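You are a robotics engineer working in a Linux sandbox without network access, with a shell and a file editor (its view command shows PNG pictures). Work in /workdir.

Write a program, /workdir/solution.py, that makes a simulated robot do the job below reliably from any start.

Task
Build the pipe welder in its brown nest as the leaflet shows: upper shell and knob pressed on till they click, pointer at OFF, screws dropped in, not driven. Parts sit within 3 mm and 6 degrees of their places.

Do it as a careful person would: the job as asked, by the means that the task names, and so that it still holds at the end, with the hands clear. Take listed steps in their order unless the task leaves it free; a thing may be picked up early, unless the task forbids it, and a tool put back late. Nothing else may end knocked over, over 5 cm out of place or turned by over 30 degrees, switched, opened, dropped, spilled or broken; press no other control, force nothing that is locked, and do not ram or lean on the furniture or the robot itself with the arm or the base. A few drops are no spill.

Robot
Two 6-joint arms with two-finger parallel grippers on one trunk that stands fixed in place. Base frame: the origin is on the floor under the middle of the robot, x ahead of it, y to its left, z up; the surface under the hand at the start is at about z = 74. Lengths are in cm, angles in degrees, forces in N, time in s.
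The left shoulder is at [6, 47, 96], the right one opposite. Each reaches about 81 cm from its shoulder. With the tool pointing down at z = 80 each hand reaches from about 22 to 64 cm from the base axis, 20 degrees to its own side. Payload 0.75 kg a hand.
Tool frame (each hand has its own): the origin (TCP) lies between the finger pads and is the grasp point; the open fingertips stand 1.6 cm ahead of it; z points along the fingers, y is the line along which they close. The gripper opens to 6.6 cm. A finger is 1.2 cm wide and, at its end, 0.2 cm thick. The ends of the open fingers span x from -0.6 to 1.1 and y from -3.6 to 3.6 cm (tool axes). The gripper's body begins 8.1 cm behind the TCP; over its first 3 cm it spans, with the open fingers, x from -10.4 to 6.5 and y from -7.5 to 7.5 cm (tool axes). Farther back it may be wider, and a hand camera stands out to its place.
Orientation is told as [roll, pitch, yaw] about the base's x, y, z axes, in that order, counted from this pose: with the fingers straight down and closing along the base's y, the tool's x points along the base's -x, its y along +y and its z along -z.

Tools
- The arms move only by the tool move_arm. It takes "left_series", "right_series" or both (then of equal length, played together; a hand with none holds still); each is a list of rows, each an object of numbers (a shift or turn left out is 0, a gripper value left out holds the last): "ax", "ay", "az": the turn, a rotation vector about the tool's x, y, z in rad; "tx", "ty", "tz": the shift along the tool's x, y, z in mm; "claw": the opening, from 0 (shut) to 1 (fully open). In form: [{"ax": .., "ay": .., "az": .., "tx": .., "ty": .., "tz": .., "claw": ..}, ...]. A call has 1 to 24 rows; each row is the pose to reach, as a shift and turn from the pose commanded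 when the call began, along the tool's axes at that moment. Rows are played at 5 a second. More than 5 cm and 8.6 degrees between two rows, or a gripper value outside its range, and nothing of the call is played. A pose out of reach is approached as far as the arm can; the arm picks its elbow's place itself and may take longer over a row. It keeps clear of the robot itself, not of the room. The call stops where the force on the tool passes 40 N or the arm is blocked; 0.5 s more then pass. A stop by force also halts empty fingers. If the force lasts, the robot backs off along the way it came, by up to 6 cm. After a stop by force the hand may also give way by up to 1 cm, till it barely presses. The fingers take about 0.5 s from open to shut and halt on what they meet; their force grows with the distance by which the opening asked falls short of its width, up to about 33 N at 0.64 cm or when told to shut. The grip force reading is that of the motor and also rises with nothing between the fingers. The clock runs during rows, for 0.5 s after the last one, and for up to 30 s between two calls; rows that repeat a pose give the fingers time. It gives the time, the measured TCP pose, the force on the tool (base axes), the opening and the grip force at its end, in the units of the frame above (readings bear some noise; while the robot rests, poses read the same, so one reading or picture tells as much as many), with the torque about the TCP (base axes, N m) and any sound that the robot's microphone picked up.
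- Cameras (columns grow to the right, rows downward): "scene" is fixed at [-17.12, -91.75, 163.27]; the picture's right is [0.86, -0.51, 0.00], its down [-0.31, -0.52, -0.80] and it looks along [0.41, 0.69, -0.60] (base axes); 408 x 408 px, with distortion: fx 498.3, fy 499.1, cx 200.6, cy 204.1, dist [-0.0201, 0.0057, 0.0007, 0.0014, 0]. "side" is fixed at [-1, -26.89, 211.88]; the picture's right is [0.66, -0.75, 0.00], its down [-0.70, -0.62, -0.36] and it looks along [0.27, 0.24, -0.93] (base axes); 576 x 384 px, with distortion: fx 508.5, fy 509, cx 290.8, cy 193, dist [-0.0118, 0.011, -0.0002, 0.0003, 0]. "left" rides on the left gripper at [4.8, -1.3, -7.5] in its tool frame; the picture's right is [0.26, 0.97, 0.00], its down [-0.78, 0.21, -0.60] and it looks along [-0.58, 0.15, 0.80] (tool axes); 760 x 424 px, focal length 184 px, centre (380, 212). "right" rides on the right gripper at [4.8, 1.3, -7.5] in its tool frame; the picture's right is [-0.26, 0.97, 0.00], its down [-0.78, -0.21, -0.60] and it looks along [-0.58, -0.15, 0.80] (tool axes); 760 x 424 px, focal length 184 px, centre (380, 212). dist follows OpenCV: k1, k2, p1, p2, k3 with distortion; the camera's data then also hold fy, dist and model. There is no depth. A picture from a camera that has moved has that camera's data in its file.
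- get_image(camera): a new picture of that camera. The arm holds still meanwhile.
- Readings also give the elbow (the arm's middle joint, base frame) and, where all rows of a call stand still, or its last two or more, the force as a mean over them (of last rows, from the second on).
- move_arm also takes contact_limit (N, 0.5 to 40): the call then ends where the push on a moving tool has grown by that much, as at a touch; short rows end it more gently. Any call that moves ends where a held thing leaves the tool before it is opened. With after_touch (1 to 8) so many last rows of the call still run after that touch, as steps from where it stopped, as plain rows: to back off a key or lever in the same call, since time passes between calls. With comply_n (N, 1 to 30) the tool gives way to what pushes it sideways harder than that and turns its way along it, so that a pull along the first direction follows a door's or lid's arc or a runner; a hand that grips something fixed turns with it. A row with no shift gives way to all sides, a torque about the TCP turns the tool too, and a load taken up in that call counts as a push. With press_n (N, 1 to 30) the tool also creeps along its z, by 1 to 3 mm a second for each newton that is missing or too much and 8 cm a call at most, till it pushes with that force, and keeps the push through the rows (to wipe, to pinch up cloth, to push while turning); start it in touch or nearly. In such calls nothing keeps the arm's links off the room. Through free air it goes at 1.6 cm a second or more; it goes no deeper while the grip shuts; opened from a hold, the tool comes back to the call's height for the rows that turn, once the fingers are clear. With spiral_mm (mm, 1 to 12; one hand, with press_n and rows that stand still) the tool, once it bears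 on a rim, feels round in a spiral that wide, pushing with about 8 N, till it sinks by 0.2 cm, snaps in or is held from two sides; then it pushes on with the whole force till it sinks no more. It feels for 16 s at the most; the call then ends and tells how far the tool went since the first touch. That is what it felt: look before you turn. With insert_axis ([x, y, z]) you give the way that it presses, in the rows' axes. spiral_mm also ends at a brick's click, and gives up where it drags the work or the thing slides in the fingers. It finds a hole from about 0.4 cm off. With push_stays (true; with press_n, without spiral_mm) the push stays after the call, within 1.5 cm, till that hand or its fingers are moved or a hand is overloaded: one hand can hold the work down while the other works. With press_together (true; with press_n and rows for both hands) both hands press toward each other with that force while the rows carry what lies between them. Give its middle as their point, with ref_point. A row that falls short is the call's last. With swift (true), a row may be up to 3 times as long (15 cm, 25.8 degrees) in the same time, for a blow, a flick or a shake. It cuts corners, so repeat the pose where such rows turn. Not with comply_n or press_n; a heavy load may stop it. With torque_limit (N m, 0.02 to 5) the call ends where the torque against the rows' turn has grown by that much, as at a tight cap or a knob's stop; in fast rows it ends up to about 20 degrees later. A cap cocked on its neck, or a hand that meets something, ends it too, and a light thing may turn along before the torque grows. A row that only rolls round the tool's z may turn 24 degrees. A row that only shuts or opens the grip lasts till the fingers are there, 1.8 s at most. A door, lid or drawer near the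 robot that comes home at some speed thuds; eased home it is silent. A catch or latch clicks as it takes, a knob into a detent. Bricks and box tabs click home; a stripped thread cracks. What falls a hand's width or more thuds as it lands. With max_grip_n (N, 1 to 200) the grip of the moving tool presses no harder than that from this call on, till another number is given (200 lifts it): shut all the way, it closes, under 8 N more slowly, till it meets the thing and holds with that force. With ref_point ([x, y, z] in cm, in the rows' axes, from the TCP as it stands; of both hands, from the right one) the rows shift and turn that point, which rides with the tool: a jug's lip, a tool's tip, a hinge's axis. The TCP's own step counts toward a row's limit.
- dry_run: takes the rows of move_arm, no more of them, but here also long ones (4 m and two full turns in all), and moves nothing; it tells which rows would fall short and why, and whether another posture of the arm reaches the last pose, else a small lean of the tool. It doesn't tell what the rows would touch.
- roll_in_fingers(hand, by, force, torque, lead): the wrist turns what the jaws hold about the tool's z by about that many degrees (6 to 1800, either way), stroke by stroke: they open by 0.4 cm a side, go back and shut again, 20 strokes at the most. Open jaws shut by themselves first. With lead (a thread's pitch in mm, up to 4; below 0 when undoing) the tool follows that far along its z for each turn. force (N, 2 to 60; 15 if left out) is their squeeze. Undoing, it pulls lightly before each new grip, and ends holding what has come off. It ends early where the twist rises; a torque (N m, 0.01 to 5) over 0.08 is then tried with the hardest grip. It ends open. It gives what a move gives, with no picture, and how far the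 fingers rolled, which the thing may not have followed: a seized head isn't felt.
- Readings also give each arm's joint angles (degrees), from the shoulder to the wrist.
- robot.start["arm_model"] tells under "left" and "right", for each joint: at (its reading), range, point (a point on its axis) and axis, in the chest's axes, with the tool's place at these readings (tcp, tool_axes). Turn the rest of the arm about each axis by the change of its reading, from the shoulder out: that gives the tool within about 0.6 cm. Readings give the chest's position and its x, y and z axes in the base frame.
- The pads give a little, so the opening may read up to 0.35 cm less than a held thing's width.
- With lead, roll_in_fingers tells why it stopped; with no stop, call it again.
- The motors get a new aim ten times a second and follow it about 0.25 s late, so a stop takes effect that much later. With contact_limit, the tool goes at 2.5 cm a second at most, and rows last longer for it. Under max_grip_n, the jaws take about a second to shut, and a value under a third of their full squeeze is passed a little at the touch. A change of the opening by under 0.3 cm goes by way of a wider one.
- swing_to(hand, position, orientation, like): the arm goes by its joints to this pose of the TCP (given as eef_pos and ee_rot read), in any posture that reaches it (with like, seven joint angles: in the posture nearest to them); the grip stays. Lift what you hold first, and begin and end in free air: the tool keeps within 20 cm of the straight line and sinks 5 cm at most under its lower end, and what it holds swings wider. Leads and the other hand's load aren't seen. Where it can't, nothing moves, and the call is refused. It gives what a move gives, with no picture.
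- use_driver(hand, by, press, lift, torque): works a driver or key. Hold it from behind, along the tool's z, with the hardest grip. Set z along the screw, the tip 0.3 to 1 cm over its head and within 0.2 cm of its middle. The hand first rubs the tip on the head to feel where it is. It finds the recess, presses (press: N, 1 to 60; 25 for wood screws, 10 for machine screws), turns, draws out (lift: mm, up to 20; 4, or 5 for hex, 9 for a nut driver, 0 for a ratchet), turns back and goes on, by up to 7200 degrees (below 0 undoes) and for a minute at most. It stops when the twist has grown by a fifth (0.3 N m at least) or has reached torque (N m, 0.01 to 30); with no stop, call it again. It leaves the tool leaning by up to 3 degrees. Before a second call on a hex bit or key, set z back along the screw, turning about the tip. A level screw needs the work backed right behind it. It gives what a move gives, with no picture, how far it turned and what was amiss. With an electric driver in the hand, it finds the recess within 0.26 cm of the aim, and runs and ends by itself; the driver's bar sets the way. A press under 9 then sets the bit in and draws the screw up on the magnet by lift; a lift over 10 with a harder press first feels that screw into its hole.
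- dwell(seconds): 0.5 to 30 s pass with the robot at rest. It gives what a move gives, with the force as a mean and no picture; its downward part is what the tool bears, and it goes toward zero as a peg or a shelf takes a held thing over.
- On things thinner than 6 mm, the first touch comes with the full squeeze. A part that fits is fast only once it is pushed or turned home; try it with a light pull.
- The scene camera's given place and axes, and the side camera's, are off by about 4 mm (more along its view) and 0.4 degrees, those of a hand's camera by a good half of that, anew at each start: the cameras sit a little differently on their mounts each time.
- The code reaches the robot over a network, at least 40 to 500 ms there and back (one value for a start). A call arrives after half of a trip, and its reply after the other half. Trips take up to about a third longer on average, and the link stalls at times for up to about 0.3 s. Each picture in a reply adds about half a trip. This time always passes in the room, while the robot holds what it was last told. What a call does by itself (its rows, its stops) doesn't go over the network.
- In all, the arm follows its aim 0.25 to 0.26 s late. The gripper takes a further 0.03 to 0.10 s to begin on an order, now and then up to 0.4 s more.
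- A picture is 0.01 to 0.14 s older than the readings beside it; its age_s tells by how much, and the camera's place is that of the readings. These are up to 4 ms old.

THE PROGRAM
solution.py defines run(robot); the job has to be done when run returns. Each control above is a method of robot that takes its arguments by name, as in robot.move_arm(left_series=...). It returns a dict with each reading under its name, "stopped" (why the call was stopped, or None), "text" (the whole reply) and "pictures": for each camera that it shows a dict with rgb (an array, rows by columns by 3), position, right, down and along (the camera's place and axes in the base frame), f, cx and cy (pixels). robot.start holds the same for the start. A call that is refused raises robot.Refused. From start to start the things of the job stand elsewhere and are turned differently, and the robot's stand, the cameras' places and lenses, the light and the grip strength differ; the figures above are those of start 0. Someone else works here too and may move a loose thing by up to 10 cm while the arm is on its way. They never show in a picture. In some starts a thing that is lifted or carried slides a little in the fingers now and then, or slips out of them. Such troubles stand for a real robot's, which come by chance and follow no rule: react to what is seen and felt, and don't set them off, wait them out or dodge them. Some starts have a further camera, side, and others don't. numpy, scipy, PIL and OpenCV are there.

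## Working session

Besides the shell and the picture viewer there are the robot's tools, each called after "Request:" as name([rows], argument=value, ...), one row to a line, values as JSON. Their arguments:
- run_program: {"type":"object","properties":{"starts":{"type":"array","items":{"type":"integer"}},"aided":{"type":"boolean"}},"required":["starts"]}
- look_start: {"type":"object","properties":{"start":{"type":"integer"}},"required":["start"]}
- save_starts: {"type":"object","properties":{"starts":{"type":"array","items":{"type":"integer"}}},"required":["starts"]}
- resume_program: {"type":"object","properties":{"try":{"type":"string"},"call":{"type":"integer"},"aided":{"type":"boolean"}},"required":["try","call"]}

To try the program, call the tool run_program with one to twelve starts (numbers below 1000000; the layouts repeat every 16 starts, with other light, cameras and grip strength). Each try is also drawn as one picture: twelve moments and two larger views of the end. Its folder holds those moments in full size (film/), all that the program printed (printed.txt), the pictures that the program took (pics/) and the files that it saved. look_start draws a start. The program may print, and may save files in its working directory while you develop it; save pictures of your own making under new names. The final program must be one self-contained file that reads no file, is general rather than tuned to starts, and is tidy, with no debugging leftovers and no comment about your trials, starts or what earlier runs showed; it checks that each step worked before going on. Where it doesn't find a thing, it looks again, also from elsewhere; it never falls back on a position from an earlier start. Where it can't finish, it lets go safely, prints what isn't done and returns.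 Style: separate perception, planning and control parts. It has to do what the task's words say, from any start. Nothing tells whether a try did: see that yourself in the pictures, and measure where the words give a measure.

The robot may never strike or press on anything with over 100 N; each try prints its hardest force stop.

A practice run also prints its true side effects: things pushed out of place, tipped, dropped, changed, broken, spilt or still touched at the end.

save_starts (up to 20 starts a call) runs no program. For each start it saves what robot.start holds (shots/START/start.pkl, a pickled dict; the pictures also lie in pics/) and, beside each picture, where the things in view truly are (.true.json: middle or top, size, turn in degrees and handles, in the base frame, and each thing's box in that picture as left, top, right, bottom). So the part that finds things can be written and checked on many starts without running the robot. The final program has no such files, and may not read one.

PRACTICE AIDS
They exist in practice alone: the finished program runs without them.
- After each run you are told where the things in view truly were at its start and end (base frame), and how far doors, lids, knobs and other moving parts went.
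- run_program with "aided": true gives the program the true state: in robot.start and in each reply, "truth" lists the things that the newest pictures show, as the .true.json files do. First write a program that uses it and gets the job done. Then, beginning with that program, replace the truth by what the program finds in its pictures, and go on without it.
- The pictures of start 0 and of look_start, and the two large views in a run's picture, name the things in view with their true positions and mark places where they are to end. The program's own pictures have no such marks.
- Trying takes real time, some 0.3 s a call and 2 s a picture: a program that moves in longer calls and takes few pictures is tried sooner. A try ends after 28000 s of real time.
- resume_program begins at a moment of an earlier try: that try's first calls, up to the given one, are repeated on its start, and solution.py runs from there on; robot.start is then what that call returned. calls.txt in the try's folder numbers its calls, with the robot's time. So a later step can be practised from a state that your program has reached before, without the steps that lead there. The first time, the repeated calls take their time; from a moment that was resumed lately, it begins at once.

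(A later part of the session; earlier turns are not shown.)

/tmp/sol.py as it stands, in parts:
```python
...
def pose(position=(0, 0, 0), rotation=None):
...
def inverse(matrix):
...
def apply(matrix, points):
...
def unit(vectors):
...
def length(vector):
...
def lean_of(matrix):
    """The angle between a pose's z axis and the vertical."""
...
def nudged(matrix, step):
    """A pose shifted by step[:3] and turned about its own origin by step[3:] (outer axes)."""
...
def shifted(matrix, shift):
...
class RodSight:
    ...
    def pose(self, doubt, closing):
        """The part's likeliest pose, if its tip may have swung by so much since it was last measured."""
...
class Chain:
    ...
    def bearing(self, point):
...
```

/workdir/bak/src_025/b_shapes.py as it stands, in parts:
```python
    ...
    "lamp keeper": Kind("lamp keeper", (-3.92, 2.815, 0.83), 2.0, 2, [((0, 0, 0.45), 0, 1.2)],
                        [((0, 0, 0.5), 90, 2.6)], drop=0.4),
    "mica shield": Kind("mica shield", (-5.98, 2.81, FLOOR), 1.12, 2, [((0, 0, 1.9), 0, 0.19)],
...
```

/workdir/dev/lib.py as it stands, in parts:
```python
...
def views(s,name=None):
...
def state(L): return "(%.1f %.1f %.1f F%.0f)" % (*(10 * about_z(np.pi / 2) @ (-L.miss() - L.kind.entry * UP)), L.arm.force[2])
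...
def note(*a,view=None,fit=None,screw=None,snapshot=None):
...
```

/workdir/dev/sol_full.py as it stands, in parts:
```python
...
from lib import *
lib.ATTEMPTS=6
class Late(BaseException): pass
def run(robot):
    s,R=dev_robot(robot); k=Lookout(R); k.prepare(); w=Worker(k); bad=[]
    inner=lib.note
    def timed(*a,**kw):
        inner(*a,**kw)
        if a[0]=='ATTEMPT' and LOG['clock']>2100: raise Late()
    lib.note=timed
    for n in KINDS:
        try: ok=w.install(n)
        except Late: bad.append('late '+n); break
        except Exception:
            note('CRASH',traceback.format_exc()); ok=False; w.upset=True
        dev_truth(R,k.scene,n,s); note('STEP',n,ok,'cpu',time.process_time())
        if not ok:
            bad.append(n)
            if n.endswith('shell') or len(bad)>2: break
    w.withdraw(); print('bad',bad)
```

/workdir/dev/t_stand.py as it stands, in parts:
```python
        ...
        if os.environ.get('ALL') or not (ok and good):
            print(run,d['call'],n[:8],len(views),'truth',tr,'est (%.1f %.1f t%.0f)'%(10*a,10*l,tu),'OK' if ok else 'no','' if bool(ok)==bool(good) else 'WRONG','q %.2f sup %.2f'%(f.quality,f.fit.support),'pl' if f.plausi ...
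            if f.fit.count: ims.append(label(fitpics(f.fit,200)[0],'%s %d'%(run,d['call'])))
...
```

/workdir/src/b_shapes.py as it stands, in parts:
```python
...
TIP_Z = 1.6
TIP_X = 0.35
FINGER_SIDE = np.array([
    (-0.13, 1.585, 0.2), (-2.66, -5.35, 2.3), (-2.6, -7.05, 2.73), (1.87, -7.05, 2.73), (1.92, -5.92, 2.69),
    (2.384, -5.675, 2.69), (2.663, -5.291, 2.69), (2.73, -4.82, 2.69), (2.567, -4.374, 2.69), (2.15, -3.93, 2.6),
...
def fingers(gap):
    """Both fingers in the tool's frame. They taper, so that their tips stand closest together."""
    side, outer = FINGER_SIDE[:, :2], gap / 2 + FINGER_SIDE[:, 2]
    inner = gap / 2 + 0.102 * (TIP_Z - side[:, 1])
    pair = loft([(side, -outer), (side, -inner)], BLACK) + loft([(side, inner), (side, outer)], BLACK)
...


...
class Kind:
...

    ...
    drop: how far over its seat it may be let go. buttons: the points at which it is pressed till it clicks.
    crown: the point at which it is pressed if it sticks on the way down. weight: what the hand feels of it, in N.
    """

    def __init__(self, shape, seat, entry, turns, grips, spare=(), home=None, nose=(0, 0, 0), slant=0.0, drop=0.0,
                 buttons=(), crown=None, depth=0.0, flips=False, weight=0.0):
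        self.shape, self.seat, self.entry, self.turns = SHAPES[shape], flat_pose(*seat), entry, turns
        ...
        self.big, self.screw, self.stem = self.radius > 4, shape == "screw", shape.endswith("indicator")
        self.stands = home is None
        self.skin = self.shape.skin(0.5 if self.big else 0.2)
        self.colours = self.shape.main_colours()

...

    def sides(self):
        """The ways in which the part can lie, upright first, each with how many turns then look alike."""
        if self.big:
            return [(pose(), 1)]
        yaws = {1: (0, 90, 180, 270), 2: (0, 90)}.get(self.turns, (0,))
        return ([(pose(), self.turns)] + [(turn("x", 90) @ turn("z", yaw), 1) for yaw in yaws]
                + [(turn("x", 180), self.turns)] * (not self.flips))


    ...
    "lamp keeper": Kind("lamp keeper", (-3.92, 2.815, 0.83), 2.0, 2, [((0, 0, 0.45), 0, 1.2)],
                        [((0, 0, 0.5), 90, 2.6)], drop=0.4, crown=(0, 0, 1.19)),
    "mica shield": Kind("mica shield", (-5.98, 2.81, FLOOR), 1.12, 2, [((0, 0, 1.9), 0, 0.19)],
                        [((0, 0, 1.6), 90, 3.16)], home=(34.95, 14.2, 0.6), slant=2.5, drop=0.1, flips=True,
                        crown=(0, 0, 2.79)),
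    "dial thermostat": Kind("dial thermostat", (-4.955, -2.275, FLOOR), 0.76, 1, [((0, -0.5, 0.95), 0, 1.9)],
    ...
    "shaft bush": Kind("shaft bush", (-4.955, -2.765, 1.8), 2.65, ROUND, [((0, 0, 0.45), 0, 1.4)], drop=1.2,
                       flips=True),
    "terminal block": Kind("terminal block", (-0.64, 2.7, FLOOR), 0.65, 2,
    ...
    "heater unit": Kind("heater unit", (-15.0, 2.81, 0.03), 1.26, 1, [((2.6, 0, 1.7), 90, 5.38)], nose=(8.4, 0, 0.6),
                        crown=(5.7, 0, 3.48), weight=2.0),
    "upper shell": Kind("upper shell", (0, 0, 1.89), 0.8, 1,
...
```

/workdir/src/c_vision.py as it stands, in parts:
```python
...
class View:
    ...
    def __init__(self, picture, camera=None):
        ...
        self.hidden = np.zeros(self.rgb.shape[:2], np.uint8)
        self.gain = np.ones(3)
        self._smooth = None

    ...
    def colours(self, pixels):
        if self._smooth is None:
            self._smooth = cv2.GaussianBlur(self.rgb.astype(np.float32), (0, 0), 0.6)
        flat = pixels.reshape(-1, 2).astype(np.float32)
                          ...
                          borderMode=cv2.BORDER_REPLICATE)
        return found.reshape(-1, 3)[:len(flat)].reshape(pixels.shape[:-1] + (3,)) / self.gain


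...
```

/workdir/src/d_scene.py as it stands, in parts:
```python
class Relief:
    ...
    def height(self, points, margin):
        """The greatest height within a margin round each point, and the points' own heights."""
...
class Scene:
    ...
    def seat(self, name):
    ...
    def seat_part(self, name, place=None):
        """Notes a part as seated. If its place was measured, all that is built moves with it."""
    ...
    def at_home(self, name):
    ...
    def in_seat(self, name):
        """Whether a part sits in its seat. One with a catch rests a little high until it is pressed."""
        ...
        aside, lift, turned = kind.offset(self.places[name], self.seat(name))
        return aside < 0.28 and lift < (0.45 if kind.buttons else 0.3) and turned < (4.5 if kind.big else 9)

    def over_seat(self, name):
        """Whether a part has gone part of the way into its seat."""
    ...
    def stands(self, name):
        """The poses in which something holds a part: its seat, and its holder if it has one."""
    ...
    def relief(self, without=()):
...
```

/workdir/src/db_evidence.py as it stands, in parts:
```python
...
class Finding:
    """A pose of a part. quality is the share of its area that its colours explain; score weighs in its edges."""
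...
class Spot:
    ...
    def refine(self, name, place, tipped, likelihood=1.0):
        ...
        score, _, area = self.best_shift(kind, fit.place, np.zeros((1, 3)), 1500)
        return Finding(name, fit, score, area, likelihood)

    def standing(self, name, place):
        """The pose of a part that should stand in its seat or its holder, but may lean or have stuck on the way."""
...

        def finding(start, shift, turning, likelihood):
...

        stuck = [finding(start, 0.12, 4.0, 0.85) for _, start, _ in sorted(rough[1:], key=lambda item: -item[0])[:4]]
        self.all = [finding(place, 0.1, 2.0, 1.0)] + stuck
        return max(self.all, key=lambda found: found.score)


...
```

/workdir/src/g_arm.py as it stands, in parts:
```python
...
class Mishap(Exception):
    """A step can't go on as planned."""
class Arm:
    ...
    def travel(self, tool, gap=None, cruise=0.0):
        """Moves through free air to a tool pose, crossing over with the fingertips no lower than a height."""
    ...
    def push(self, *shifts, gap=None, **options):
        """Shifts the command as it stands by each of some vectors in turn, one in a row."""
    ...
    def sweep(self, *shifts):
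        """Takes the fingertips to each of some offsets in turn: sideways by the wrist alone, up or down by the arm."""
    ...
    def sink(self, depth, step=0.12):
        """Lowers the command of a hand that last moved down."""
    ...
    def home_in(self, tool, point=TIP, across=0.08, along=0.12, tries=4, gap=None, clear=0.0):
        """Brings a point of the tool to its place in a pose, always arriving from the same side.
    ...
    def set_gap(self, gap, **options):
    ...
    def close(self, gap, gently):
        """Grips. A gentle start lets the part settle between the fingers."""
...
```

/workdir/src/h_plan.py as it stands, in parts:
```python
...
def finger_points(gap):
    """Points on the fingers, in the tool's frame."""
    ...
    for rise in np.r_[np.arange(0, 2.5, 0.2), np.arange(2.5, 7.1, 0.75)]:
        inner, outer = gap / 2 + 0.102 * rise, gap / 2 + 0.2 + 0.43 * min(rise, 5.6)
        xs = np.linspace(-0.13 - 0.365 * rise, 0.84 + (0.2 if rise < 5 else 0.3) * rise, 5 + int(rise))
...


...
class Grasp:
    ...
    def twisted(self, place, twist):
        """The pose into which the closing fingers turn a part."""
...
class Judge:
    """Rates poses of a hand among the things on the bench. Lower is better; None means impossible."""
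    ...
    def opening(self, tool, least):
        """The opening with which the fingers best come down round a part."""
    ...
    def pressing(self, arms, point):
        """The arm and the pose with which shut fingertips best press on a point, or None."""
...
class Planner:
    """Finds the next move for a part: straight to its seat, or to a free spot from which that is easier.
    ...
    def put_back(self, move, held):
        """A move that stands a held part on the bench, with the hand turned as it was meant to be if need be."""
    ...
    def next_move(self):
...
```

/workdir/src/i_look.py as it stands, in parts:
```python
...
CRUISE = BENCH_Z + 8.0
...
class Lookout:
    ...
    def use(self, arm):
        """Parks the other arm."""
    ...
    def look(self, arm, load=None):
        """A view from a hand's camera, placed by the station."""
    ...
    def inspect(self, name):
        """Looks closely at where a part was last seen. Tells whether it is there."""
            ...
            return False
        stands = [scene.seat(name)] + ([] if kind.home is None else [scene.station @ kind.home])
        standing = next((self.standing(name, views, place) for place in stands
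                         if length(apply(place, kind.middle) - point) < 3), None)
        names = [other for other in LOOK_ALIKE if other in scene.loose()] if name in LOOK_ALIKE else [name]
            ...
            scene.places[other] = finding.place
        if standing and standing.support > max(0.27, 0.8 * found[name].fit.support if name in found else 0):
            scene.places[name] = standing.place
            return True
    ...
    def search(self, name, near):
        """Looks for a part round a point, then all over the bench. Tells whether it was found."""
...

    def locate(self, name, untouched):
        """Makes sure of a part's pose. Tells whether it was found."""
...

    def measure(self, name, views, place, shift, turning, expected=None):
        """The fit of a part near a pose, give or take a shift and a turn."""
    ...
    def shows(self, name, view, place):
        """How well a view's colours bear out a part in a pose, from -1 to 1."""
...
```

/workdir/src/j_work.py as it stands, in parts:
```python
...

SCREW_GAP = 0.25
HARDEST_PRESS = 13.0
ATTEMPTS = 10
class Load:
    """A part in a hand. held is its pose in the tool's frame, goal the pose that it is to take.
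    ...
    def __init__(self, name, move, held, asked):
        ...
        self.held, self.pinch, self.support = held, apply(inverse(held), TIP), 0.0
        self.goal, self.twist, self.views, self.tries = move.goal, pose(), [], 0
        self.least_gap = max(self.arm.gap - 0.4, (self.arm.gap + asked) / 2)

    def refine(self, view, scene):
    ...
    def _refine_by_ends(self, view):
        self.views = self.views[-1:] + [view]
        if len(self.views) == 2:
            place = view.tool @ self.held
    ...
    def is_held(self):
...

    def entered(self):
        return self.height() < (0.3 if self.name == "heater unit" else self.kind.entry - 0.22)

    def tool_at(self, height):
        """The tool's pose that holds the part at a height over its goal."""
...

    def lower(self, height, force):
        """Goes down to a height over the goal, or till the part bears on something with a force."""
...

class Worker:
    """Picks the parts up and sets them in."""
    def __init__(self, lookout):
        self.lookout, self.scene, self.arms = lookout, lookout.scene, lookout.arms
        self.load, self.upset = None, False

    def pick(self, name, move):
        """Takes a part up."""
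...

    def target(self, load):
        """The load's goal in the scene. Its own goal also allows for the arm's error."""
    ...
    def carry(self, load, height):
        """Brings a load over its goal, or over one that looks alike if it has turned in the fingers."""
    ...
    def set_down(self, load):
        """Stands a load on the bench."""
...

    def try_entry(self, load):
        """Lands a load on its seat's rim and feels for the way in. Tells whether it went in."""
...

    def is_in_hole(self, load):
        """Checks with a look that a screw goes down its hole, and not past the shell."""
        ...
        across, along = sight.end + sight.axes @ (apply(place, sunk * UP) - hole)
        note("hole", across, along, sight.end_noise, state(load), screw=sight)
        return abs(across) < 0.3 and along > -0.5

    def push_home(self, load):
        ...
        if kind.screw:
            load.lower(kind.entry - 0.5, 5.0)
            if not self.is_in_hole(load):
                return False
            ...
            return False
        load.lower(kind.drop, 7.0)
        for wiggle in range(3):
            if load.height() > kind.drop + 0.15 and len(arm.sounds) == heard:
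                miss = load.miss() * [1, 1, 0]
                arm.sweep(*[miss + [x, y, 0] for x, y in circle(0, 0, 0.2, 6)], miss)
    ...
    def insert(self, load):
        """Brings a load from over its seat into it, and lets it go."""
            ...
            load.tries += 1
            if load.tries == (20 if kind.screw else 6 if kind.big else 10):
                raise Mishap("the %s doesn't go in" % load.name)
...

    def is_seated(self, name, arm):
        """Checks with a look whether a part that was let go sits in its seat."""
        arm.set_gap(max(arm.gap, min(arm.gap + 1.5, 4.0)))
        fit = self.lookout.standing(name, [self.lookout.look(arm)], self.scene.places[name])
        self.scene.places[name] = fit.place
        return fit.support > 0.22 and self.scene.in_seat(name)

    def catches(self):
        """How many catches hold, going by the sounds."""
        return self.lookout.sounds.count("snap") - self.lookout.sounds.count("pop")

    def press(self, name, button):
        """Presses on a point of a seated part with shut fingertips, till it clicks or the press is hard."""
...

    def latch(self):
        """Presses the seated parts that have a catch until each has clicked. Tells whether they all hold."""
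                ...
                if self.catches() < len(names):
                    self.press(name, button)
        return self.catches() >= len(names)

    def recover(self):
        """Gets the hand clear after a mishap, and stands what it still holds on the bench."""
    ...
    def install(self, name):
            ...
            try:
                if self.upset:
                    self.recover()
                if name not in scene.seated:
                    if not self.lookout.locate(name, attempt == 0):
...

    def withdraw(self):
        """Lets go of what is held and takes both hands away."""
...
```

View /workdir/v/a.png

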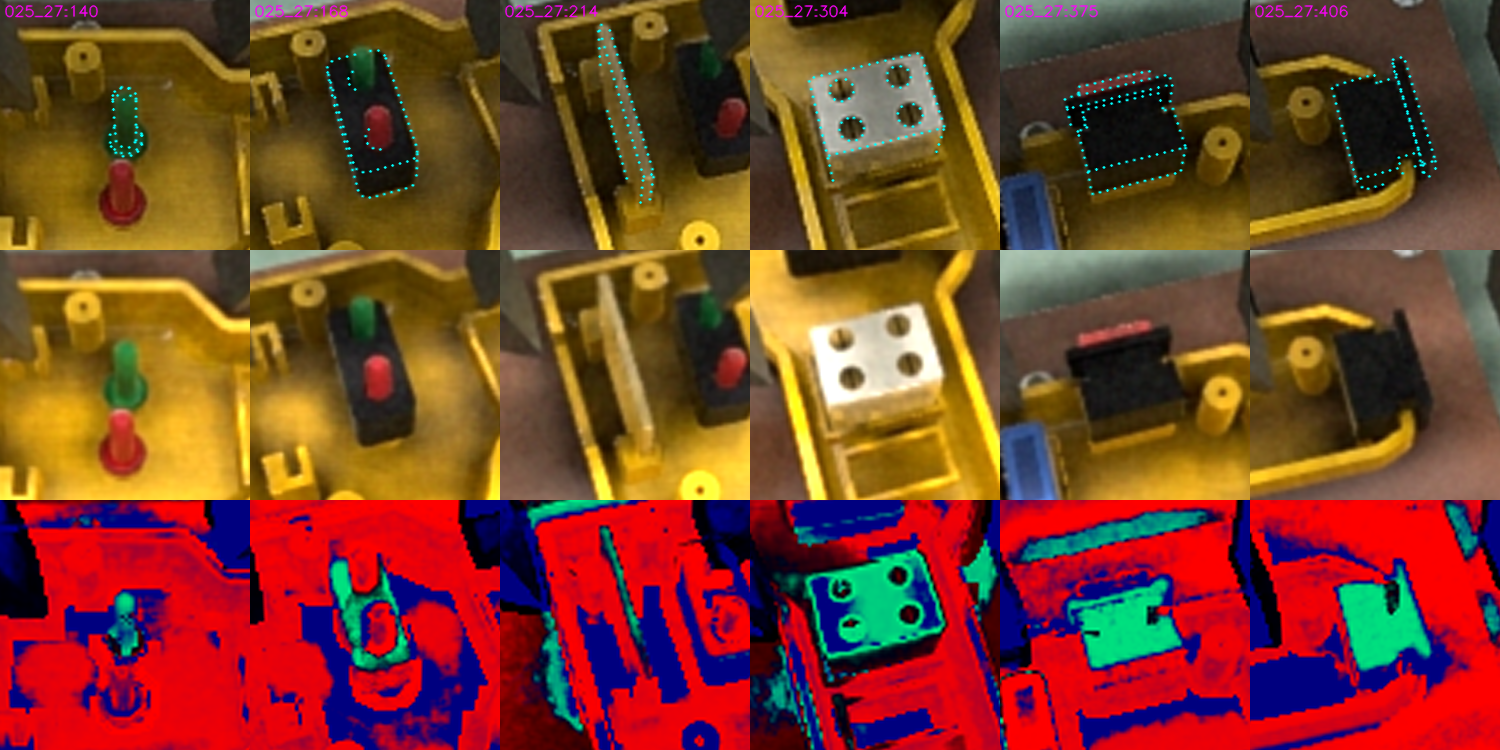

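```bash
cd /workdir; python - <<'E'
def sub(f,a,b,n=1):
    s=open(f).read(); assert s.count(a)==n,(f,a,s.count(a)); open(f,'w').write(s.replace(a,b))
f='src/db_evidence.py'
sub(f,'''            return Finding(name, fit, score, area, likelihood)

        stuck''','''            found = Finding(name, fit, score, area, likelihood)
            found.score = likelihood * fit.support * (1.5 + found.quality)
            found.plausible = fit.support + 0.4 * max(found.quality, 0) > 0.27
            return found

        stuck''')
sub(f,'0.12, 4.0, 0.85)','0.12, 4.0, 0.87)')
E
cd dev; sed -i "s/'%.1f'%x.score/'%.2f'%x.score/" t_stand.py; cat /tmp/c1.txt; (python t_stand.py 025_18 025_21 025_22 025_23 > /tmp/s1.txt; cp ../v/a.png ../v/b.png) & python t_stand.py 025_27 025_30 025_31 > /tmp/s2.txt; wait; cat /tmp/s1.txt /tmp/s2.txt | grep -v "pointer.*none.*OK"
```

```text
025_start18 20 1135
025_start21 17 985
025_start22 27 774
025_18 123 green in 1 truth ( 0.9 -0.2 t0) est (0.2 -0.0 t0) no WRONG q 0.17 sup 0.18 -- | 0.29 0.06 0.13 0.05 0.10 area 0.5
025_18 157 lamp kee 1 truth ( 0.6  0.1 t0) est (0.2 2.1 t11) no WRONG q -0.49 sup 0.38 pl | 0.31 0.23 0.26 0.20 0.33 area 2.9
025_18 868 upper sh 1 truth ( 0.9  3.0 t3) est (0.4 1.5 t3) OK WRONG q 0.37 sup 0.53 pl | 0.98 0.85 0.60 0.60 0.54 area 60.5
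025_18 872 upper sh 2 truth ( 0.9  3.0 t3) est (0.9 1.4 t1) OK WRONG q 0.26 sup 0.46 pl | 0.81 0.79 0.65 0.71 0.77 area 77.0
025_18 1070 screw 4 2 truth ( 0.2 -0.6 t5) est (0.3 -0.2 t10) no  q 0.48 sup 0.52 pl | 0.75 0.84 0.89 0.79 0.48 area 0.4
025_21 246 dial the 1 truth ( 0.2  0.6 t0) est (0.8 4.4 t1) no WRONG q 0.26 sup 0.46 pl | 0.65 0.44 0.50 0.48 0.70 area 5.3
025_21 464 mains in 1 truth ( 1.4 -0.1 t0) est (0.5 2.0 t11) no WRONG q 0.37 sup 0.33 pl | 0.43 0.53 0.37 0.52 0.41 area 3.2
025_21 537 heater u 2 truth (18.4 -0.2 t2) est (1.8 0.7 t7) no  q -0.25 sup 0.12 -- | 0.13 0.13 0.11 0.12 0.11 area 90.0
025_21 580 heater u 2 truth (20.0 -0.3 t0) est (1.7 4.5 t5) no  q -0.38 sup 0.12 -- | 0.11 0.11 0.12 0.11 0.11 area 92.4
025_21 612 heater u 2 truth (21.4 -0.3 t0) est (1.8 0.5 t5) no  q -0.41 sup 0.11 -- | 0.10 0.10 0.10 0.09 0.08 area 89.4
025_21 636 heater u 2 truth (22.1 -0.3 t0) est (0.6 1.9 t6) no  q -0.41 sup 0.11 -- | 0.10 0.09 0.10 0.09 0.10 area 88.6
025_22 246 mica shi 1 truth ( 1.6  0.5 t0) est (0.5 11.1 t10) no WRONG q -0.19 sup 0.52 pl | 0.54 0.48 0.21 0.59 0.17 area 1.1
025_22 443 rocker s 1 truth ( 3.0  3.1 t29) est (2.3 3.5 t23) no  q 0.36 sup 0.26 pl | 0.30 0.41 0.37 0.19 0.33 area 4.2
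025_22 447 rocker s 2 truth ( 3.0  3.1 t29) est (2.2 3.9 t32) no  q 0.23 sup 0.34 pl | 0.34 0.49 0.37 0.52 0.29 area 4.3
025_22 461 rocker s 2 truth ( 3.0  3.1 t29) est (2.2 3.8 t33) no  q 0.22 sup 0.34 pl | 0.32 0.49 0.52 0.33 0.32 area 4.3
025_22 523 mains in 1 truth ( 0.7  0.1 t0) est (1.0 2.0 t11) no WRONG q 0.36 sup 0.32 pl | 0.50 0.52 0.29 0.47 0.32 area 3.3
025_22 561 heater u 1 truth ( 5.0  3.7 t3) est (3.9 4.3 t4) no  q 0.52 sup 0.44 pl | 0.75 0.72 0.77 0.75 0.71 area 110.1
025_22 566 heater u 2 truth ( 5.0  3.7 t3) est (4.2 3.3 t3) no  q 0.55 sup 0.47 pl | 0.96 0.54 0.94 0.90 0.93 area 89.1
025_22 581 heater u 2 truth ( 4.4  5.7 t13) est (5.0 6.9 t12) no  q 0.61 sup 0.50 pl | 0.59 0.85 0.88 0.91 0.76 area 96.0
025_22 598 heater u 2 truth (45.9 -0.3 t0) est (0.9 1.0 t7) no  q -0.55 sup 0.12 -- | 0.10 0.09 0.10 0.10 0.09 area 90.9
025_22 663 upper sh 1 truth ( 0.9  3.1 t3) est (1.5 2.2 t4) OK WRONG q 0.35 sup 0.51 pl | 0.95 0.93 0.92 0.84 0.83 area 61.0
025_22 667 upper sh 2 truth ( 0.9  3.1 t3) est (1.1 4.0 t3) OK WRONG q 0.29 sup 0.55 pl | 0.86 0.73 0.86 0.61 0.57 area 77.9
025_22 692 upper sh 1 truth ( 0.5  3.1 t3) est (0.8 2.0 t3) OK WRONG q 0.35 sup 0.53 pl | 0.97 0.71 0.89 0.84 0.71 area 61.2
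025_22 696 upper sh 2 truth ( 0.5  3.1 t3) est (1.1 1.5 t1) OK WRONG q 0.28 sup 0.48 pl | 0.86 0.84 0.68 0.70 0.84 area 76.9
025_22 719 upper sh 1 truth ( 0.4  3.1 t3) est (0.8 1.9 t3) OK WRONG q 0.35 sup 0.50 pl | 0.93 0.70 0.81 0.71 0.90 area 61.2
025_22 723 upper sh 2 truth ( 0.4  3.1 t3) est (1.1 1.5 t2) OK WRONG q 0.28 sup 0.48 pl | 0.86 0.66 0.64 0.84 0.58 area 76.7
025_22 746 upper sh 1 truth ( 0.4  3.1 t3) est (0.7 2.1 t3) OK WRONG q 0.35 sup 0.51 pl | 0.93 0.70 0.88 0.88 0.86 area 61.7
025_22 750 upper sh 2 truth ( 0.4  3.1 t3) est (0.4 3.6 t2) OK WRONG q 0.28 sup 0.54 pl | 0.82 0.66 0.84 0.80 0.79 area 78.4
025_22 774 upper sh 1 truth ( 0.4  3.1 t3) est (0.7 3.4 t2) OK WRONG q 0.34 sup 0.58 pl | 0.88 0.92 0.72 0.56 0.89 area 61.9
025_27 406 mains in 1 truth ( 0.8  0.1 t0) est (2.2 1.9 t11) no WRONG q 0.40 sup 0.35 pl | 0.55 0.53 0.58 0.34 0.44 area 3.3
025_27 482 upper sh 1 truth ( 0.3  3.1 t2) est (0.3 1.6 t2) OK WRONG q 0.38 sup 0.62 pl | 1.16 0.66 0.94 0.56 0.64 area 62.1
025_27 486 upper sh 2 truth ( 0.3  3.1 t2) est (0.3 1.3 t2) OK WRONG q 0.29 sup 0.58 pl | 1.04 1.02 0.74 0.77 1.01 area 77.9
025_27 508 upper sh 1 truth ( 0.7  3.1 t3) est (1.2 1.9 t3) OK WRONG q 0.39 sup 0.60 pl | 1.14 0.84 0.57 0.99 0.78 area 61.8
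025_27 512 upper sh 2 truth ( 0.7  3.1 t3) est (1.0 1.6 t1) OK WRONG q 0.31 sup 0.58 pl | 1.04 1.04 0.94 0.79 1.00 area 78.5
025_30 414 heater u 1 truth ( 1.6  3.7 t3) est (2.3 4.8 t3) no  q 0.51 sup 0.68 pl | 0.84 0.84 1.19 1.19 0.97 area 71.6
025_30 418 heater u 2 truth ( 1.6  3.7 t3) est (1.9 3.6 t3) no  q 0.62 sup 0.59 pl | 1.26 1.24 1.23 1.21 1.24 area 91.2
025_30 444 heater u 1 truth ( 2.0  3.7 t5) est (2.1 4.4 t5) no  q 0.62 sup 0.71 pl | 0.80 1.28 1.28 1.29 1.30 area 69.2
025_30 448 heater u 2 truth ( 2.0  3.7 t5) est (2.3 3.4 t4) no  q 0.66 sup 0.59 pl | 1.27 1.22 1.16 1.11 1.21 area 91.2
025_30 492 heater u 1 truth ( 2.2  3.7 t3) est (3.6 4.4 t3) no  q 0.50 sup 0.68 pl | 0.74 0.81 0.50 1.18 1.02 area 73.5
025_30 496 heater u 2 truth ( 2.2  3.7 t3) est (2.5 3.5 t3) no  q 0.63 sup 0.57 pl | 1.22 1.19 1.19 1.13 1.13 area 91.5
025_30 531 heater u 1 truth ( 2.2  3.7 t5) est (2.3 4.9 t5) no  q 0.58 sup 0.69 pl | 0.81 0.72 0.90 1.24 1.11 area 72.6
025_30 535 heater u 2 truth ( 2.2  3.7 t5) est (2.4 3.4 t4) no  q 0.66 sup 0.58 pl | 1.26 1.21 1.24 1.22 1.21 area 91.6
025_30 594 upper sh 1 truth (none) est (0.2 -0.4 t1) OK WRONG q 0.35 sup 0.60 pl | 1.11 0.60 0.86 0.61 0.86 area 58.4
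025_30 656 screw 1 2 truth (86.2 -25.6 t0) est (3.5 -0.5 t22) no  q -0.60 sup 0.13 -- | 0.03 0.06 0.03 0.06 0.10 area 0.3
025_30 761 screw 3 2 truth (51.2 -0.7 t0) est (6.1 -1.5 t33) no  q -0.42 sup 0.26 -- | 0.04 0.25 0.14 0.07 0.17 area 0.2
025_30 879 screw 5 1 truth (120.8 -0.6 t0) est (6.2 -1.4 t33) no  q -0.59 sup 0.21 -- | 0.14 0.17 0.12 0.01 0.01 area 0.3
025_31 132 green in 1 truth ( 3.0  2.1 t14) est (2.4 -0.0 t11) no  q 0.16 sup 0.23 pl | 0.05 0.33 0.34 0.13 0.33 area 0.4
025_31 137 green in 2 truth ( 3.0  2.1 t14) est (3.1 0.0 t11) no  q 0.19 sup 0.39 pl | 0.24 0.57 0.55 0.43 0.42 area 0.6
025_31 321 dial the 1 truth ( 0.8  0.6 t0) est (1.4 4.5 t1) no WRONG q 0.29 sup 0.54 pl | 0.79 0.84 0.53 0.49 0.48 area 5.4
025_31 481 terminal 1 truth ( 1.2  3.7 t18) est (1.6 6.3 t11) no  q 0.33 sup 0.72 pl | 0.76 0.99 1.12 0.93 1.15 area 4.6
025_31 485 terminal 2 truth ( 1.2  3.7 t18) est (1.2 2.6 t13) no  q 0.19 sup 0.45 pl | 0.50 0.67 0.59 0.64 0.56 area 5.0
025_31 511 terminal 1 truth ( 1.3  0.6 t0) est (0.8 4.2 t1) no WRONG q 0.41 sup 0.57 pl | 0.91 0.95 0.59 0.79 0.76 area 4.7
025_31 578 rocker s 1 truth ( 0.4  0.1 t0) est (1.6 6.9 t11) no WRONG q 0.25 sup 0.47 pl | 0.46 0.68 0.57 0.72 0.66 area 3.8
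025_31 625 mains in 1 truth ( 1.8  0.2 t0) est (1.1 1.0 t11) no WRONG q 0.32 sup 0.32 pl | 0.47 0.44 0.31 0.34 0.51 area 3.3
025_31 697 heater u 2 truth (16.6 -0.3 t1) est (1.1 0.4 t1) no  q -0.38 sup 0.10 -- | 0.11 0.11 0.10 0.09 0.10 area 89.2
025_31 739 heater u 1 truth ( 2.3  3.7 t5) est (1.8 4.7 t4) no  q 0.52 sup 0.60 pl | 1.02 1.06 0.91 1.03 1.05 area 75.0
025_31 743 heater u 2 truth ( 2.3  3.7 t5) est (1.8 4.8 t4) no  q 0.66 sup 0.54 pl | 1.02 1.02 1.01 0.98 1.01 area 93.3
025_31 806 upper sh 1 truth ( 0.3  2.0 t4) est (0.2 1.0 t5) no WRONG q 0.43 sup 0.52 pl | 1.01 0.94 0.88 0.73 0.96 area 60.1
025_31 862 pointer  1 truth (none) est (2.1 1.9 t10) no  q 0.39 sup 0.39 pl | 0.60 0.53 0.50 0.64 0.53 area 5.6Traceback (most recent call last):
  File "/workdir/dev/t_stand.py", line 5, in <module>
    for d in pickle.load(open('/workdir/cache/stand_%s.pkl'%run.replace('_','_start'),'rb')):
                         ~~~~^^^^^^^^^^^^^^^^^^^^^^^^^^^^^^^^^^^^^^^^^^^^^^^^^^^^^^^^^^^^^^
FileNotFoundError: [Errno 2] No such file or directory: '/workdir/cache/stand_025_start23.pkl'
```

```bash
cd /workdir; python - <<'E'
def sub(f,a,b,n=1):
    s=open(f).read(); assert s.count(a)==n,(f,a,s.count(a)); open(f,'w').write(s.replace(a,b))
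def between(f,a,b,new):
    s=open(f).read(); i=s.index(a); j=s.index(b,i); open(f,'w').write(s[:i]+new+s[j:])
sub('src/db_evidence.py','0.12, 4.0, 0.87)','0.12, 4.0, 0.78)')
sub('src/db_evidence.py','''        self.all = [finding(place, 0.1, 2.0, 1.0)] + stuck
        return max(self.all, key=lambda found: found.score)
''','''        return max([finding(place, 0.1, 2.0, 1.0)] + stuck, key=lambda found: found.score)
''')
sub('src/d_scene.py','''        return aside < 0.28 and lift < (0.45 if kind.buttons else 0.3) and turned < (4.5 if kind.big else 9)
''','''        return aside < 0.28 and lift < (0.45 if kind.buttons else 0.28) and turned < (6 if kind.big else 9)
''')
f='src/i_look.py'
sub(f,'''        stands = [scene.seat(name)] + ([] if kind.home is None else [scene.station @ kind.home])
        standing = next((self.standing(name, views, place) for place in stands
''','''        standing = next((self.standing(name, views, place) for place in scene.stands(name)
''')
sub(f,'''        if standing and standing.support > max(0.27, 0.8 * found[name].fit.support if name in found else 0):
''','''        if standing and standing.plausible and (name not in found or standing.fit.support > 0.7 * found[name].fit.support):
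''')
between(f,'    def locate(self','    def measure(self','''    def locate(self, name, handled):
        """Makes sure of a part's pose. Tells whether it was found."""
        scene, kind = self.scene, KINDS[name]
        if not handled and scene.at_home(name):
            return True
        near = scene.middle(name) if name in scene.places else None
        if near is not None and self.inspect(name):
            return True
        for place in scene.stands(name) if handled else ():
            if near is None or length(apply(place, kind.middle) - near) > 3:
                scene.places[name] = place
                if self.inspect(name):
                    return True
        return any(self.search(name, point) and self.inspect(name) for point in (near, None))

''')
f='src/j_work.py'
sub(f,'''SCREW_GAP = 0.25
''','''SCREW_SQUEEZE = 12.0
TOUCH = 4.5
''')
sub(f,'''        self.least_gap = max(self.arm.gap - 0.4, (self.arm.gap + asked) / 2)
''','''        self.least_gap = asked + 0.04 if self.kind.screw else max(self.arm.gap - 0.4, self.arm.gap / 2)
''')
between(f,'    def entered(self)','    def tool_at','''    def bearing(self):
        """The force with which the part bears on something, friction in the joints included."""
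        return self.arm.force[2] + self.kind.weight

    def goal_of_entry(self):
        """The height at which the part is surely in."""
        return 0.12 if self.kind.weight else self.kind.entry - 0.35

    def entered(self):
        return self.height() < self.goal_of_entry() + (0.18 if self.kind.weight else 0.07)

    def touched_at(self, height):
        """Corrects the part's depth before the camera by the height at which it met its seat's rim."""
        excess = height - self.kind.entry - 0.06 * bool(self.kind.slant)
        sight = (apply(self.held, self.kind.nose) - self.arm.camera.mount[:3, 3]) * [1, 0, 1]
        if abs(excess) < 0.35 and not self.kind.big and not self.kind.screw:
            self.held = shifted(self.held, -0.6 * excess * sight / (self.arm.tool[2, :3] @ sight))
            self.pinch = apply(inverse(self.held), TIP)

''')
between(f,'    def lower(self','class Worker','''    def lower(self, height, force, stride=0.4):
        """Goes down to a height over the goal, or till the part bears on something with a force."""
        for step in range(12):
            way = self.height() - height
            if way < 0.04 or self.bearing() > force:
                break
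            self.arm.sink(min(way + 0.05, max(stride, way - 0.4)), 0.14)


''')
sub(f,'''        self.load, self.upset = None, False

    def pick''','''        self.load, self.upset, self.squeeze = None, False, 15.0
        self.failed, self.tamped = [], False

    def pick''')
between(f,'    def pick(self','    def target(self','''    def approach(self, name, move):
        """Brings the open fingers round a part. Returns the pose that the tool should have."""
        arm, grasp, scene, kind, lookout = move.arm, move.grasp, self.scene, KINDS[name], self.lookout
        lookout.use(arm)
        scene.places[name] = move.start
        tool, judge = grasp.twisted(move.start, move.twist) @ grasp.hand, Judge(scene.relief([name]))
        gap = judge.opening(tool, grasp.gap(move.twist))
        rise = apply(move.start, kind.skin)[:, 2].max() - apply(tool, finger_points(gap))[:, 2].min()
        arm.travel(shifted(tool, (rise + 0.8) * UP), max(gap, 2.5), CRUISE)
        view = lookout.look(arm)
        doubt = 0.06 if scene.at_home(name) else 0.09 if view.placed else 0.2
        tipping = 0.7 if lean_of(move.start) < 3 else 3.0
        fit = lookout.measure(name, [view], move.start, [doubt, doubt, 0.04 * tipping], [tipping, tipping, 2.5])
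        if not scene.at_home(name) and fit.support < 0.35 and lookout.shows(name, view, fit.place) < 0.1:
            raise Mishap("the %s isn't where it was" % name)
        scene.places[name] = fit.place
        tool = arm.tool @ inverse(view.tool) @ grasp.twisted(fit.place, move.twist) @ grasp.hand
        miss = arm.home_in(tool, across=0.08 if kind.screw else 0.12, gap=gap, clear=np.clip(rise - 0.5, 0, 1))
        note("near", name, gap, miss, arm.force[2])
        if length(miss[:2]) > 0.35 or miss[2] < -0.4:
            raise Mishap("the fingers don't get round the %s" % name)
        for step in range(3 if np.ptp(apply(fit.place, kind.skin)[:, 2]) < 0.7 else 0):
            if arm.force[2] < TOUCH:
                arm.sink(0.12)
        return tool

    def pick(self, name, move):
        """Takes a part up."""
        arm, grasp, kind = move.arm, move.grasp, KINDS[name]
        tool = self.approach(name, move)
        asked = np.clip(0.48 - 0.64 * SCREW_SQUEEZE / self.squeeze, 0.08, 0.2) if kind.screw else 0.0
        arm.close(asked, grasp.width > 0.6)
        held = inverse(arm.tool) @ tool @ inverse(grasp.hand)
        held = shifted(inverse(grasp.hand), (apply(held, apply(grasp.hand, TIP)) - TIP) * [1, 0, 1])
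        note("grip", name, arm.gap, arm.grip, arm.force[2])
        if not max(grasp.width - 0.45, asked + 0.05) < arm.gap < grasp.width + 0.3:
            raise Mishap("the fingers missed the %s" % name)
        self.squeeze = max(self.squeeze, arm.grip)
        load = self.load = Load(name, move, held, asked)
        load.twist = inverse(self.target(load)) @ move.goal
        arm.rise(3.5)
        load.refine(self.lookout.look(arm, load), self.scene)

''')
between(f,'    def try_entry(self','    def is_in_hole','''    def land(self, load):
        """Lowers a load onto its seat's rim, or past it. A part without a chamfer comes with one edge first."""
        arm, kind, landing = load.arm, load.kind, load.goal
        along = load.sides()[1]
        if kind.slant:
            landing = nudged(landing, np.r_[0.1 * along + 0.05 * UP, np.radians(kind.slant) * np.cross(along, UP)])
        if kind.screw:
            landing = shifted(landing, along * min(0.06 * (load.tries // 2 % 4), 0.15))
        arm.home_in(shifted(landing, (kind.entry + (0.3 if kind.big else 0.25)) * UP) @ inverse(load.held),
                    apply(load.held, kind.nose), 0.06 if kind.screw else 0.08, 0.15, 3)
        load.lower(load.goal_of_entry(), TOUCH, 0.22)

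    def feel_round(self, load):
        """Slides a load that lightly bears on a rim to and fro, and follows it down where it gives."""
        arm, (across, along) = load.arm, load.sides()
        if load.bearing() > 6:
            arm.push(UP * min(0.035 * (load.bearing() - 4), 0.3))
        if not load.kind.slant:
            toward = unit(load.miss() * [1, 1, 0])
            arm.sweep(*[toward * reach for reach in (0.2, 0.35, 0.35, 0, 0)])
            load.lower(load.goal_of_entry(), TOUCH - 1, 0.15)
        if not load.entered():
            miss = load.miss() * [1, 1, 0]
            middle, end = miss @ across, miss @ along - 0.24
            arm.sweep(*[across * (middle + side) + along * reach for side, reach in zip(
                [0.3, 0.3, -0.3, -0.3] * 3, np.linspace(end + 0.42, end, 12))], miss - 0.1 * along, miss - 0.1 * UP)
            load.lower(load.goal_of_entry(), TOUCH, 0.15)

    def try_entry(self, load):
        """Lands a load on its seat and feels for the way in. Tells whether it went in."""
        self.land(load)
        trace = [state(load)]
        rim = load.height()
        for attempt in range(0 if load.kind.screw else 2):
            before = load.height()
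            if not load.entered():
                self.feel_round(load)
                trace += [state(load)]
            if load.height() > before - 0.1:
                break
        note("TRY", load.name, "IN" if load.entered() else "no", *trace)
        if load.entered():
            return True
        load.touched_at(rim)
        return False

''')
sub(f,'''    def tool_at(self, height):''','''    def sides(self):
        """The level directions along and across the fingers' closing; the second one flips from try to try."""
        across = unit(self.tool_at(0)[:3, 1] * [1, 1, 0])
        return across, np.cross(UP, across) * (-1) ** self.tries

    def tool_at(self, height):''')
sub(f,'''            load.lower(kind.entry - 0.5, 5.0)
            if not self.is_in_hole(load):''','''            load.lower(kind.entry - 0.55, TOUCH, 0.22)
            if load.height() > kind.entry - 0.42 or not self.is_in_hole(load):''')
sub(f,'''        return abs(across) < 0.3 and along > -0.5
''','''        return abs(across) < 0.3 and along > -0.5 and sight.head[1] < 0.15
''')
sub(f,'''note("hole", across, along, sight.end_noise,''','''note("hole", across, along, sight.end_noise, sight.head, load.arm.gap,''')
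sub(f,'''            if load.tries == (20 if kind.screw else 6 if kind.big else 10):''','''            if load.tries % (6 if kind.stands else 16) == 0:''')
between(f,'    def is_seated','    def catches','''    def is_seated(self, name, arm):
        """Checks with a look whether a part that was let go sits in its seat."""
        arm.set_gap(max(arm.gap, min(arm.gap + 1.5, 4.0)))
        found = self.lookout.standing(name, [self.lookout.look(arm)], self.scene.places[name])
        if found is None or not found.plausible:
            return False
        self.scene.places[name] = found.place
        return self.scene.in_seat(name)

''')
between(f,'    def press(self','    def latch','''    def press(self, point, force, way):
        """Presses on a point with shut fingertips, till something clicks, a force is reached or a way is made."""
        choice = Judge(self.scene.relief()).pressing(self.arms, point + 0.3 * UP)
        if choice is None:
            return
        arm, tool = choice
        self.lookout.use(arm)
        arm.travel(shifted(tool, 1.5 * UP), 0, CRUISE)
        view, before = self.lookout.look(arm), self.catches()
        tool = arm.tool @ inverse(view.tool) @ tool
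        arm.home_in(shifted(tool, 0.2 * UP), across=0.15, along=0.2, tries=2)
        for step in range(12):
            arm.sink(0.2)
            note("press", apply(arm.tool, TIP) - point, arm.force, arm.sounds)
            if arm.force[2] > force or self.catches() != before or tool[2, 3] - arm.tool[2, 3] > way + 0.3:
                break
        arm.rise(2.5)

    def tamp(self, name):
        """Presses lightly on a part that has stuck on the way into its seat."""
        crown = KINDS[name].crown
        point = apply(self.scene.places[name], crown)
        note("TAMP", name)
        self.press(point, 7.0, point[2] - apply(self.scene.seat(name), crown)[2] + 0.3)
        self.tamped = True

''')
sub(f,'''                    self.press(name, button)
''','''                    self.press(apply(self.scene.seat(name), button), HARDEST_PRESS, 1.0)
''')
between(f,'    def recover(self','    def withdraw','''    def recover(self, keep=True):
        """Gets the hand clear after a mishap. What it still holds is stood on the bench, unless it would fall over."""
        load, arm = self.load, self.lookout.active
        if load is None and 0.05 < arm.gap < 6:
            arm.set_gap(arm.gap + 0.5)
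        if load is not None:
            self.scene.places[load.name] = load.place()
        arm.rise(max(1.0, CRUISE - 1 - apply(arm.tool, TIP)[2]))
        if load is not None and not load.is_held():
            self.load = None
        elif load is not None and (load.kind.stands or not keep):
            load.move = Planner(self.scene, [arm], load.name).put_back(load.move, load.held)
            load.goal, load.twist = load.move.goal, pose()
            arm.travel(load.tool_at(2.0), None, CRUISE + 2)
            self.set_down(load)
        self.upset = False

    def take(self, name):
        """Plans a part's next move, and picks it up."""
        move = Planner(self.scene, self.arms, name, self.failed).next_move()
        if move is None:
            raise Mishap("no hand can take the %s as it lies" % name)
        note("PLAN", name, move.arm.side, move.grasp.width, move.grasp.lean, move.twist, move.to_seat, move.cost)
        self.failed.append(move.grasp)
        self.tamped = False
        self.pick(name, move)

    def deliver(self, load):
        """Ends a load's move. Tells whether it then sits in its seat."""
        if not load.move.to_seat:
            self.carry(load, 1.5)
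            self.set_down(load)
            self.failed.pop()
            return False
        self.carry(load, load.kind.entry + 1.2)
        self.insert(load)
        return self.is_seated(load.name, load.arm)

    def advance(self, name, jammed):
        """Does what a part that is in sight needs next. Tells whether it then sits in its seat."""
        scene = self.scene
        if self.load is None:
            if scene.in_seat(name) and not jammed:
                return True
            if KINDS[name].crown and scene.over_seat(name) and not self.tamped:
                self.tamp(name)
                return False
            self.take(name)
        return self.deliver(self.load)

    def install(self, name):
        """Does one part's step of the leaflet. Tells whether that worked."""
        scene, jammed, self.failed = self.scene, False, []
        for attempt in range(ATTEMPTS):
            note("ATTEMPT", name, attempt, snapshot=(self, name))
            try:
                if self.upset:
                    self.recover()
                if name not in scene.seated:
                    if self.load is None and not self.lookout.locate(name, attempt > 0):
                        return False
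                    seated, jammed = self.advance(name, jammed), False
                    if not seated:
                        continue
                    scene.seat_part(name)
                if self.latch():
                    return True
                if KINDS[name].buttons:
                    scene.seated.remove(name)
                    jammed = True
            except Mishap as mishap:
                note("MISHAP", str(mishap))
                self.upset = True
        return False

''')
sub(f,'''                if self.upset:
                    self.recover()
                for arm in self.arms:''','''                if self.upset or self.load:
                    self.recover(keep=False)
                for arm in self.arms:''')
E
sed -i 's/lib.ATTEMPTS=6/lib.ATTEMPTS=7/; s/            bad.append(n)$/            bad.append(n); w.withdraw()/' dev/sol_full.py; python build.py /tmp/built.py; cat /tmp/c1.txt; ps aux | grep c_stand | head -3
```

```text
unused local convex_pieces first
unused local main_colours areas
unused local plate edge
unused local station_shape pin
unused local station_shape holder
unused local shell_wall end
unused local shell_wall axis
unused local shell_wall repeats
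unused local shell_wall cut
unused local lower_shell_shape boss
unused local lower_shell_shape post
unused local alike flip
unused local __init__ tolerance
unused local loose kind
unused local genexpr rim
unused local __init__ dimmest
unused local __init__ ring
unused local chart where
unused local _colours pixels
unused local _find_head size
unused local sweep lever
unused local rise start
unused local finger_points inner
unused local finger_points outer
unused local lower step
unused local approach step
unused local carry attempt
unused local feel_round toward
unused local feel_round middle
unused local try_entry attempt
unused local push_home wiggle
unused local press step
unused local install mishap
unused local withdraw attempt
undefined set() unused {'run', 'wrap'}
long [(186, 127), (468, 122), (490, 121), (869, 122), (959, 124), (978, 124), (1015, 121), (1032, 125), (1042, 122), (1210, 128), (1322, 122), (1514, 123), (1701, 122), (1801, 126), (1925, 121), (2009, 122), (2075, 123), (2134, 123), (2175, 122), (2261, 121), (2391, 124), (2414, 122)]
2672 lines
025_start18 20 1135
025_start21 17 985
025_start22 27 774
025_start23 22 892
agent     9942  0.0  0.0   4320  2604 ?        S    07:01   0:00 grep c_stand
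```

```bash
cd /workdir; python - <<'E'
def sub(f,a,b,n=1):
    s=open(f).read(); assert s.count(a)==n,(f,a,s.count(a)); open(f,'w').write(s.replace(a,b))
def between(f,a,b,new):
    s=open(f).read(); i=s.index(a); j=s.index(b,i); open(f,'w').write(s[:i]+new+s[j:])
f='src/b_shapes.py'
sub(f,''', drop=0.4, crown=(0, 0, 1.19)),''',''', drop=0.4),''')
sub(f,'''flips=True,
                        crown=(0, 0, 2.79)),''','''flips=True),''')
sub(f,'''flips=False, weight=0.0):''','''flips=False, weight=0.0, sure=None):''')
sub(f,'''        self.stands = home is None
''','''        self.sure, self.stands = sure or entry - 0.35, home is None
''')
sub(f,'''what the hand feels of it, in N.
''','''what the hand feels of it, in N.
    sure: the height over the seat at which it is surely in.
''')
sub(f,'weight=2.0),','weight=2.0, sure=0.24),')
f='src/j_work.py'
between(f,'    def goal_of_entry','    def touched_at','''    def entered(self):
        return self.height() < self.kind.sure + 0.07

''')
s=open(f).read().replace('load.goal_of_entry()','load.kind.sure').replace('load.lower(load.kind.sure, TOUCH, 0.22)','load.lower(kind.sure, TOUCH, 0.19)').replace('max(stride, way - 0.4)','stride'); open(f,'w').write(s)
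sub(f,'''        self.goal, self.twist, self.views, self.tries = move.goal, pose(), [], 0
''','''        self.goal, self.twist, self.views, self.tries, self.mishaps = move.goal, pose(), [], 0, 0
        self.gap = self.arm.gap
''')
sub(f,'''        self.views = self.views[-1:] + [view]
''','''        if self.kind.screw and self.gap - self.arm.gap > 0.12:
            self.held = self.held @ pose((self.gap - self.arm.gap) / (2 * FINGER_TAPER) * UP)
            self.gap, self.views = self.arm.gap, []
        self.views = self.views[-1:] + [view]
''')
sub(f,'''        if load is not None:
            self.scene.places[load.name] = load.place()
''','''        if load is not None:
            self.scene.places[load.name] = load.place()
            load.mishaps += 1
''')
sub(f,'(load.kind.stands or not keep)','(load.kind.stands or load.mishaps > 2 or not keep)')
sub(f,'''        load.lower(kind.drop, 7.0)
        for wiggle''','''        load.lower(kind.drop, 7.0)
        if kind.screw and load.height() < kind.entry - 0.8:
            return True
        for wiggle''')
f='src/b_shapes.py'
sub(f,'TIP_X = 0.35\n','TIP_X = 0.35\nFINGER_TAPER = 0.102\n')
sub(f,'0.102 * (TIP_Z','FINGER_TAPER * (TIP_Z')
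sub('src/h_plan.py','0.102 * rise','FINGER_TAPER * rise')
E
cd dev; sed -i '/pickle.dump((ims/d' t_stock.py; python t_stock.py 0 1 2 3 4 5 6 7 > /tmp/k1.txt 2>&1 & python t_stock.py 8 9 10 11 12 13 14 15 > /tmp/k2.txt 2>&1; wait; cat /tmp/k1.txt /tmp/k2.txt | sed 's/[a-z]*:[0-9.-]* \?//g'; python t25b.py 25 lamp dial shaft
```

```text
0 35s 
1 34s 
2 33s 
   BAD heater unit err [-0.2  0.3 -0. ] yaw -1 tilt 1/0 sc 28.9 q 0.64 sup 0.30
3 32s 
4 31s 
5 29s 
6 32s 
7 35s 
8 38s 
9 29s 
10 32s 
11 35s 
   BAD pointer knob err [ 0.  0. -0.] yaw 9 tilt 16/15 sc 1.2 q 0.39 sup 0.39
12 31s 
13 31s 
14 31s 
15 32s 
lamp keeper 0.82 [41.   0.5  0.6] -> [40.875  0.637  0.599] sc 0.7 q 0.69 sup 0.20 area 3.8 True
lamp keeper 0.82 [14.5  10.25  0.6 ] -> [14.465 10.278  0.597] sc 0.7 q 0.48 sup 0.24 area 4.1 True
lamp keeper 0.77 [29.25 23.    0.6 ] -> [29.259 23.064  0.602] sc 2.8 q 0.74 sup 0.75 area 3.7 True
lamp keeper 0.64 [25.75  7.25  1.2 ] -> [25.59   7.072  1.203] sc 0.5 q 0.31 sup 0.24 area 4.3 False
dial thermostat 0.72 [-27.75   5.5    1.2 ] -> [-27.721   5.592   1.591] sc 0.5 q 0.54 sup 0.11 area 6.8 False
dial thermostat 0.64 [-26.75   8.5    0.6 ] -> [-27.897   7.021   1.189] sc 0.5 q 0.52 sup 0.09 area 10.1 False
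dial thermostat 0.58 [-29.75   7.75   0.6 ] -> [-29.459   9.034   1.02 ] sc 0.7 q 0.54 sup 0.16 area 7.5 False
dial thermostat 0.55 [-27.25   2.5    1.2 ] -> [-26.969   3.638   1.592] sc 0.7 q 0.47 sup 0.19 area 7.0 False
shaft bush 0.72 [-32.   -10.75   0.6 ] -> [-32.225 -10.67    0.597] sc 0.4 q 0.63 sup 0.27 area 2.0 True
shaft bush 0.71 [38.75 19.25  0.6 ] -> [39.052 19.17   0.605] sc 1.6 q 0.80 sup 0.77 area 2.1 True
shaft bush 0.70 [-27.25 -10.25   0.6 ] -> [-27.057 -10.395   0.7  ] sc 0.2 q 0.46 sup 0.23 area 1.9 False
shaft bush 0.69 [-30.   -10.25   0.6 ] -> [-30.978 -10.222   0.699] sc 0.5 q 0.65 sup 0.32 area 2.2 True
```

```bash
cd /workdir; python - <<'E'
def sub(f,a,b,n=1):
    s=open(f).read(); assert s.count(a)==n,(f,a,s.count(a)); open(f,'w').write(s.replace(a,b))
f='src/c_vision.py'
sub(f,'cv2.GaussianBlur(self.rgb.astype(np.float32), (0, 0), 0.6)','cv2.GaussianBlur(self.rgb * np.uint16(256), (0, 0), 0.6)')
sub(f,'''(3,)) / self.gain''','''(3,)) / 256''')
sub(f,'''        self.gain = np.ones(3)
''','')
E
grep -n "\.gain\b" src/*.py; cd dev; python t_mem.py | head -4; grep found /tmp/mem.log | cut -c1-120 | head -4; cd ..; cp dev/sol_full.py solution.py; rm -rf bak/src_026; cp -r src bak/src_026
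```

```text
src/db_evidence.py:75:            self._gains[colour] = np.pad(self.evidence.gain(window, colour), 1)
src/db_evidence.py:235:            total[odd] += worth[odd] * np.max([evidence.gain(where, shade * np.array(colour)).clip(0)
(96, 96)
init (202, 207)
take (280, 305)
(308, 325)
84 c52 found lower shell sc 41.7 q 0.80 sup 0.60 [-31.26 -8.48 0.97] yaw 98 lean 0 
84 c52 found heater unit sc 72.2 q 0.60 sup 0.80 [-27.99 9.76 1.80] yaw 6 lean 0 
84 c52 found upper shell sc 36.5 q 0.77 sup 0.52 [32.24 -10.83 0.94] yaw -101 lean 0 
84 c52 found lamp keeper sc 2.8 q 0.74 sup 0.75 [29.26 23.06 0.60] yaw 40 lean 0 
```

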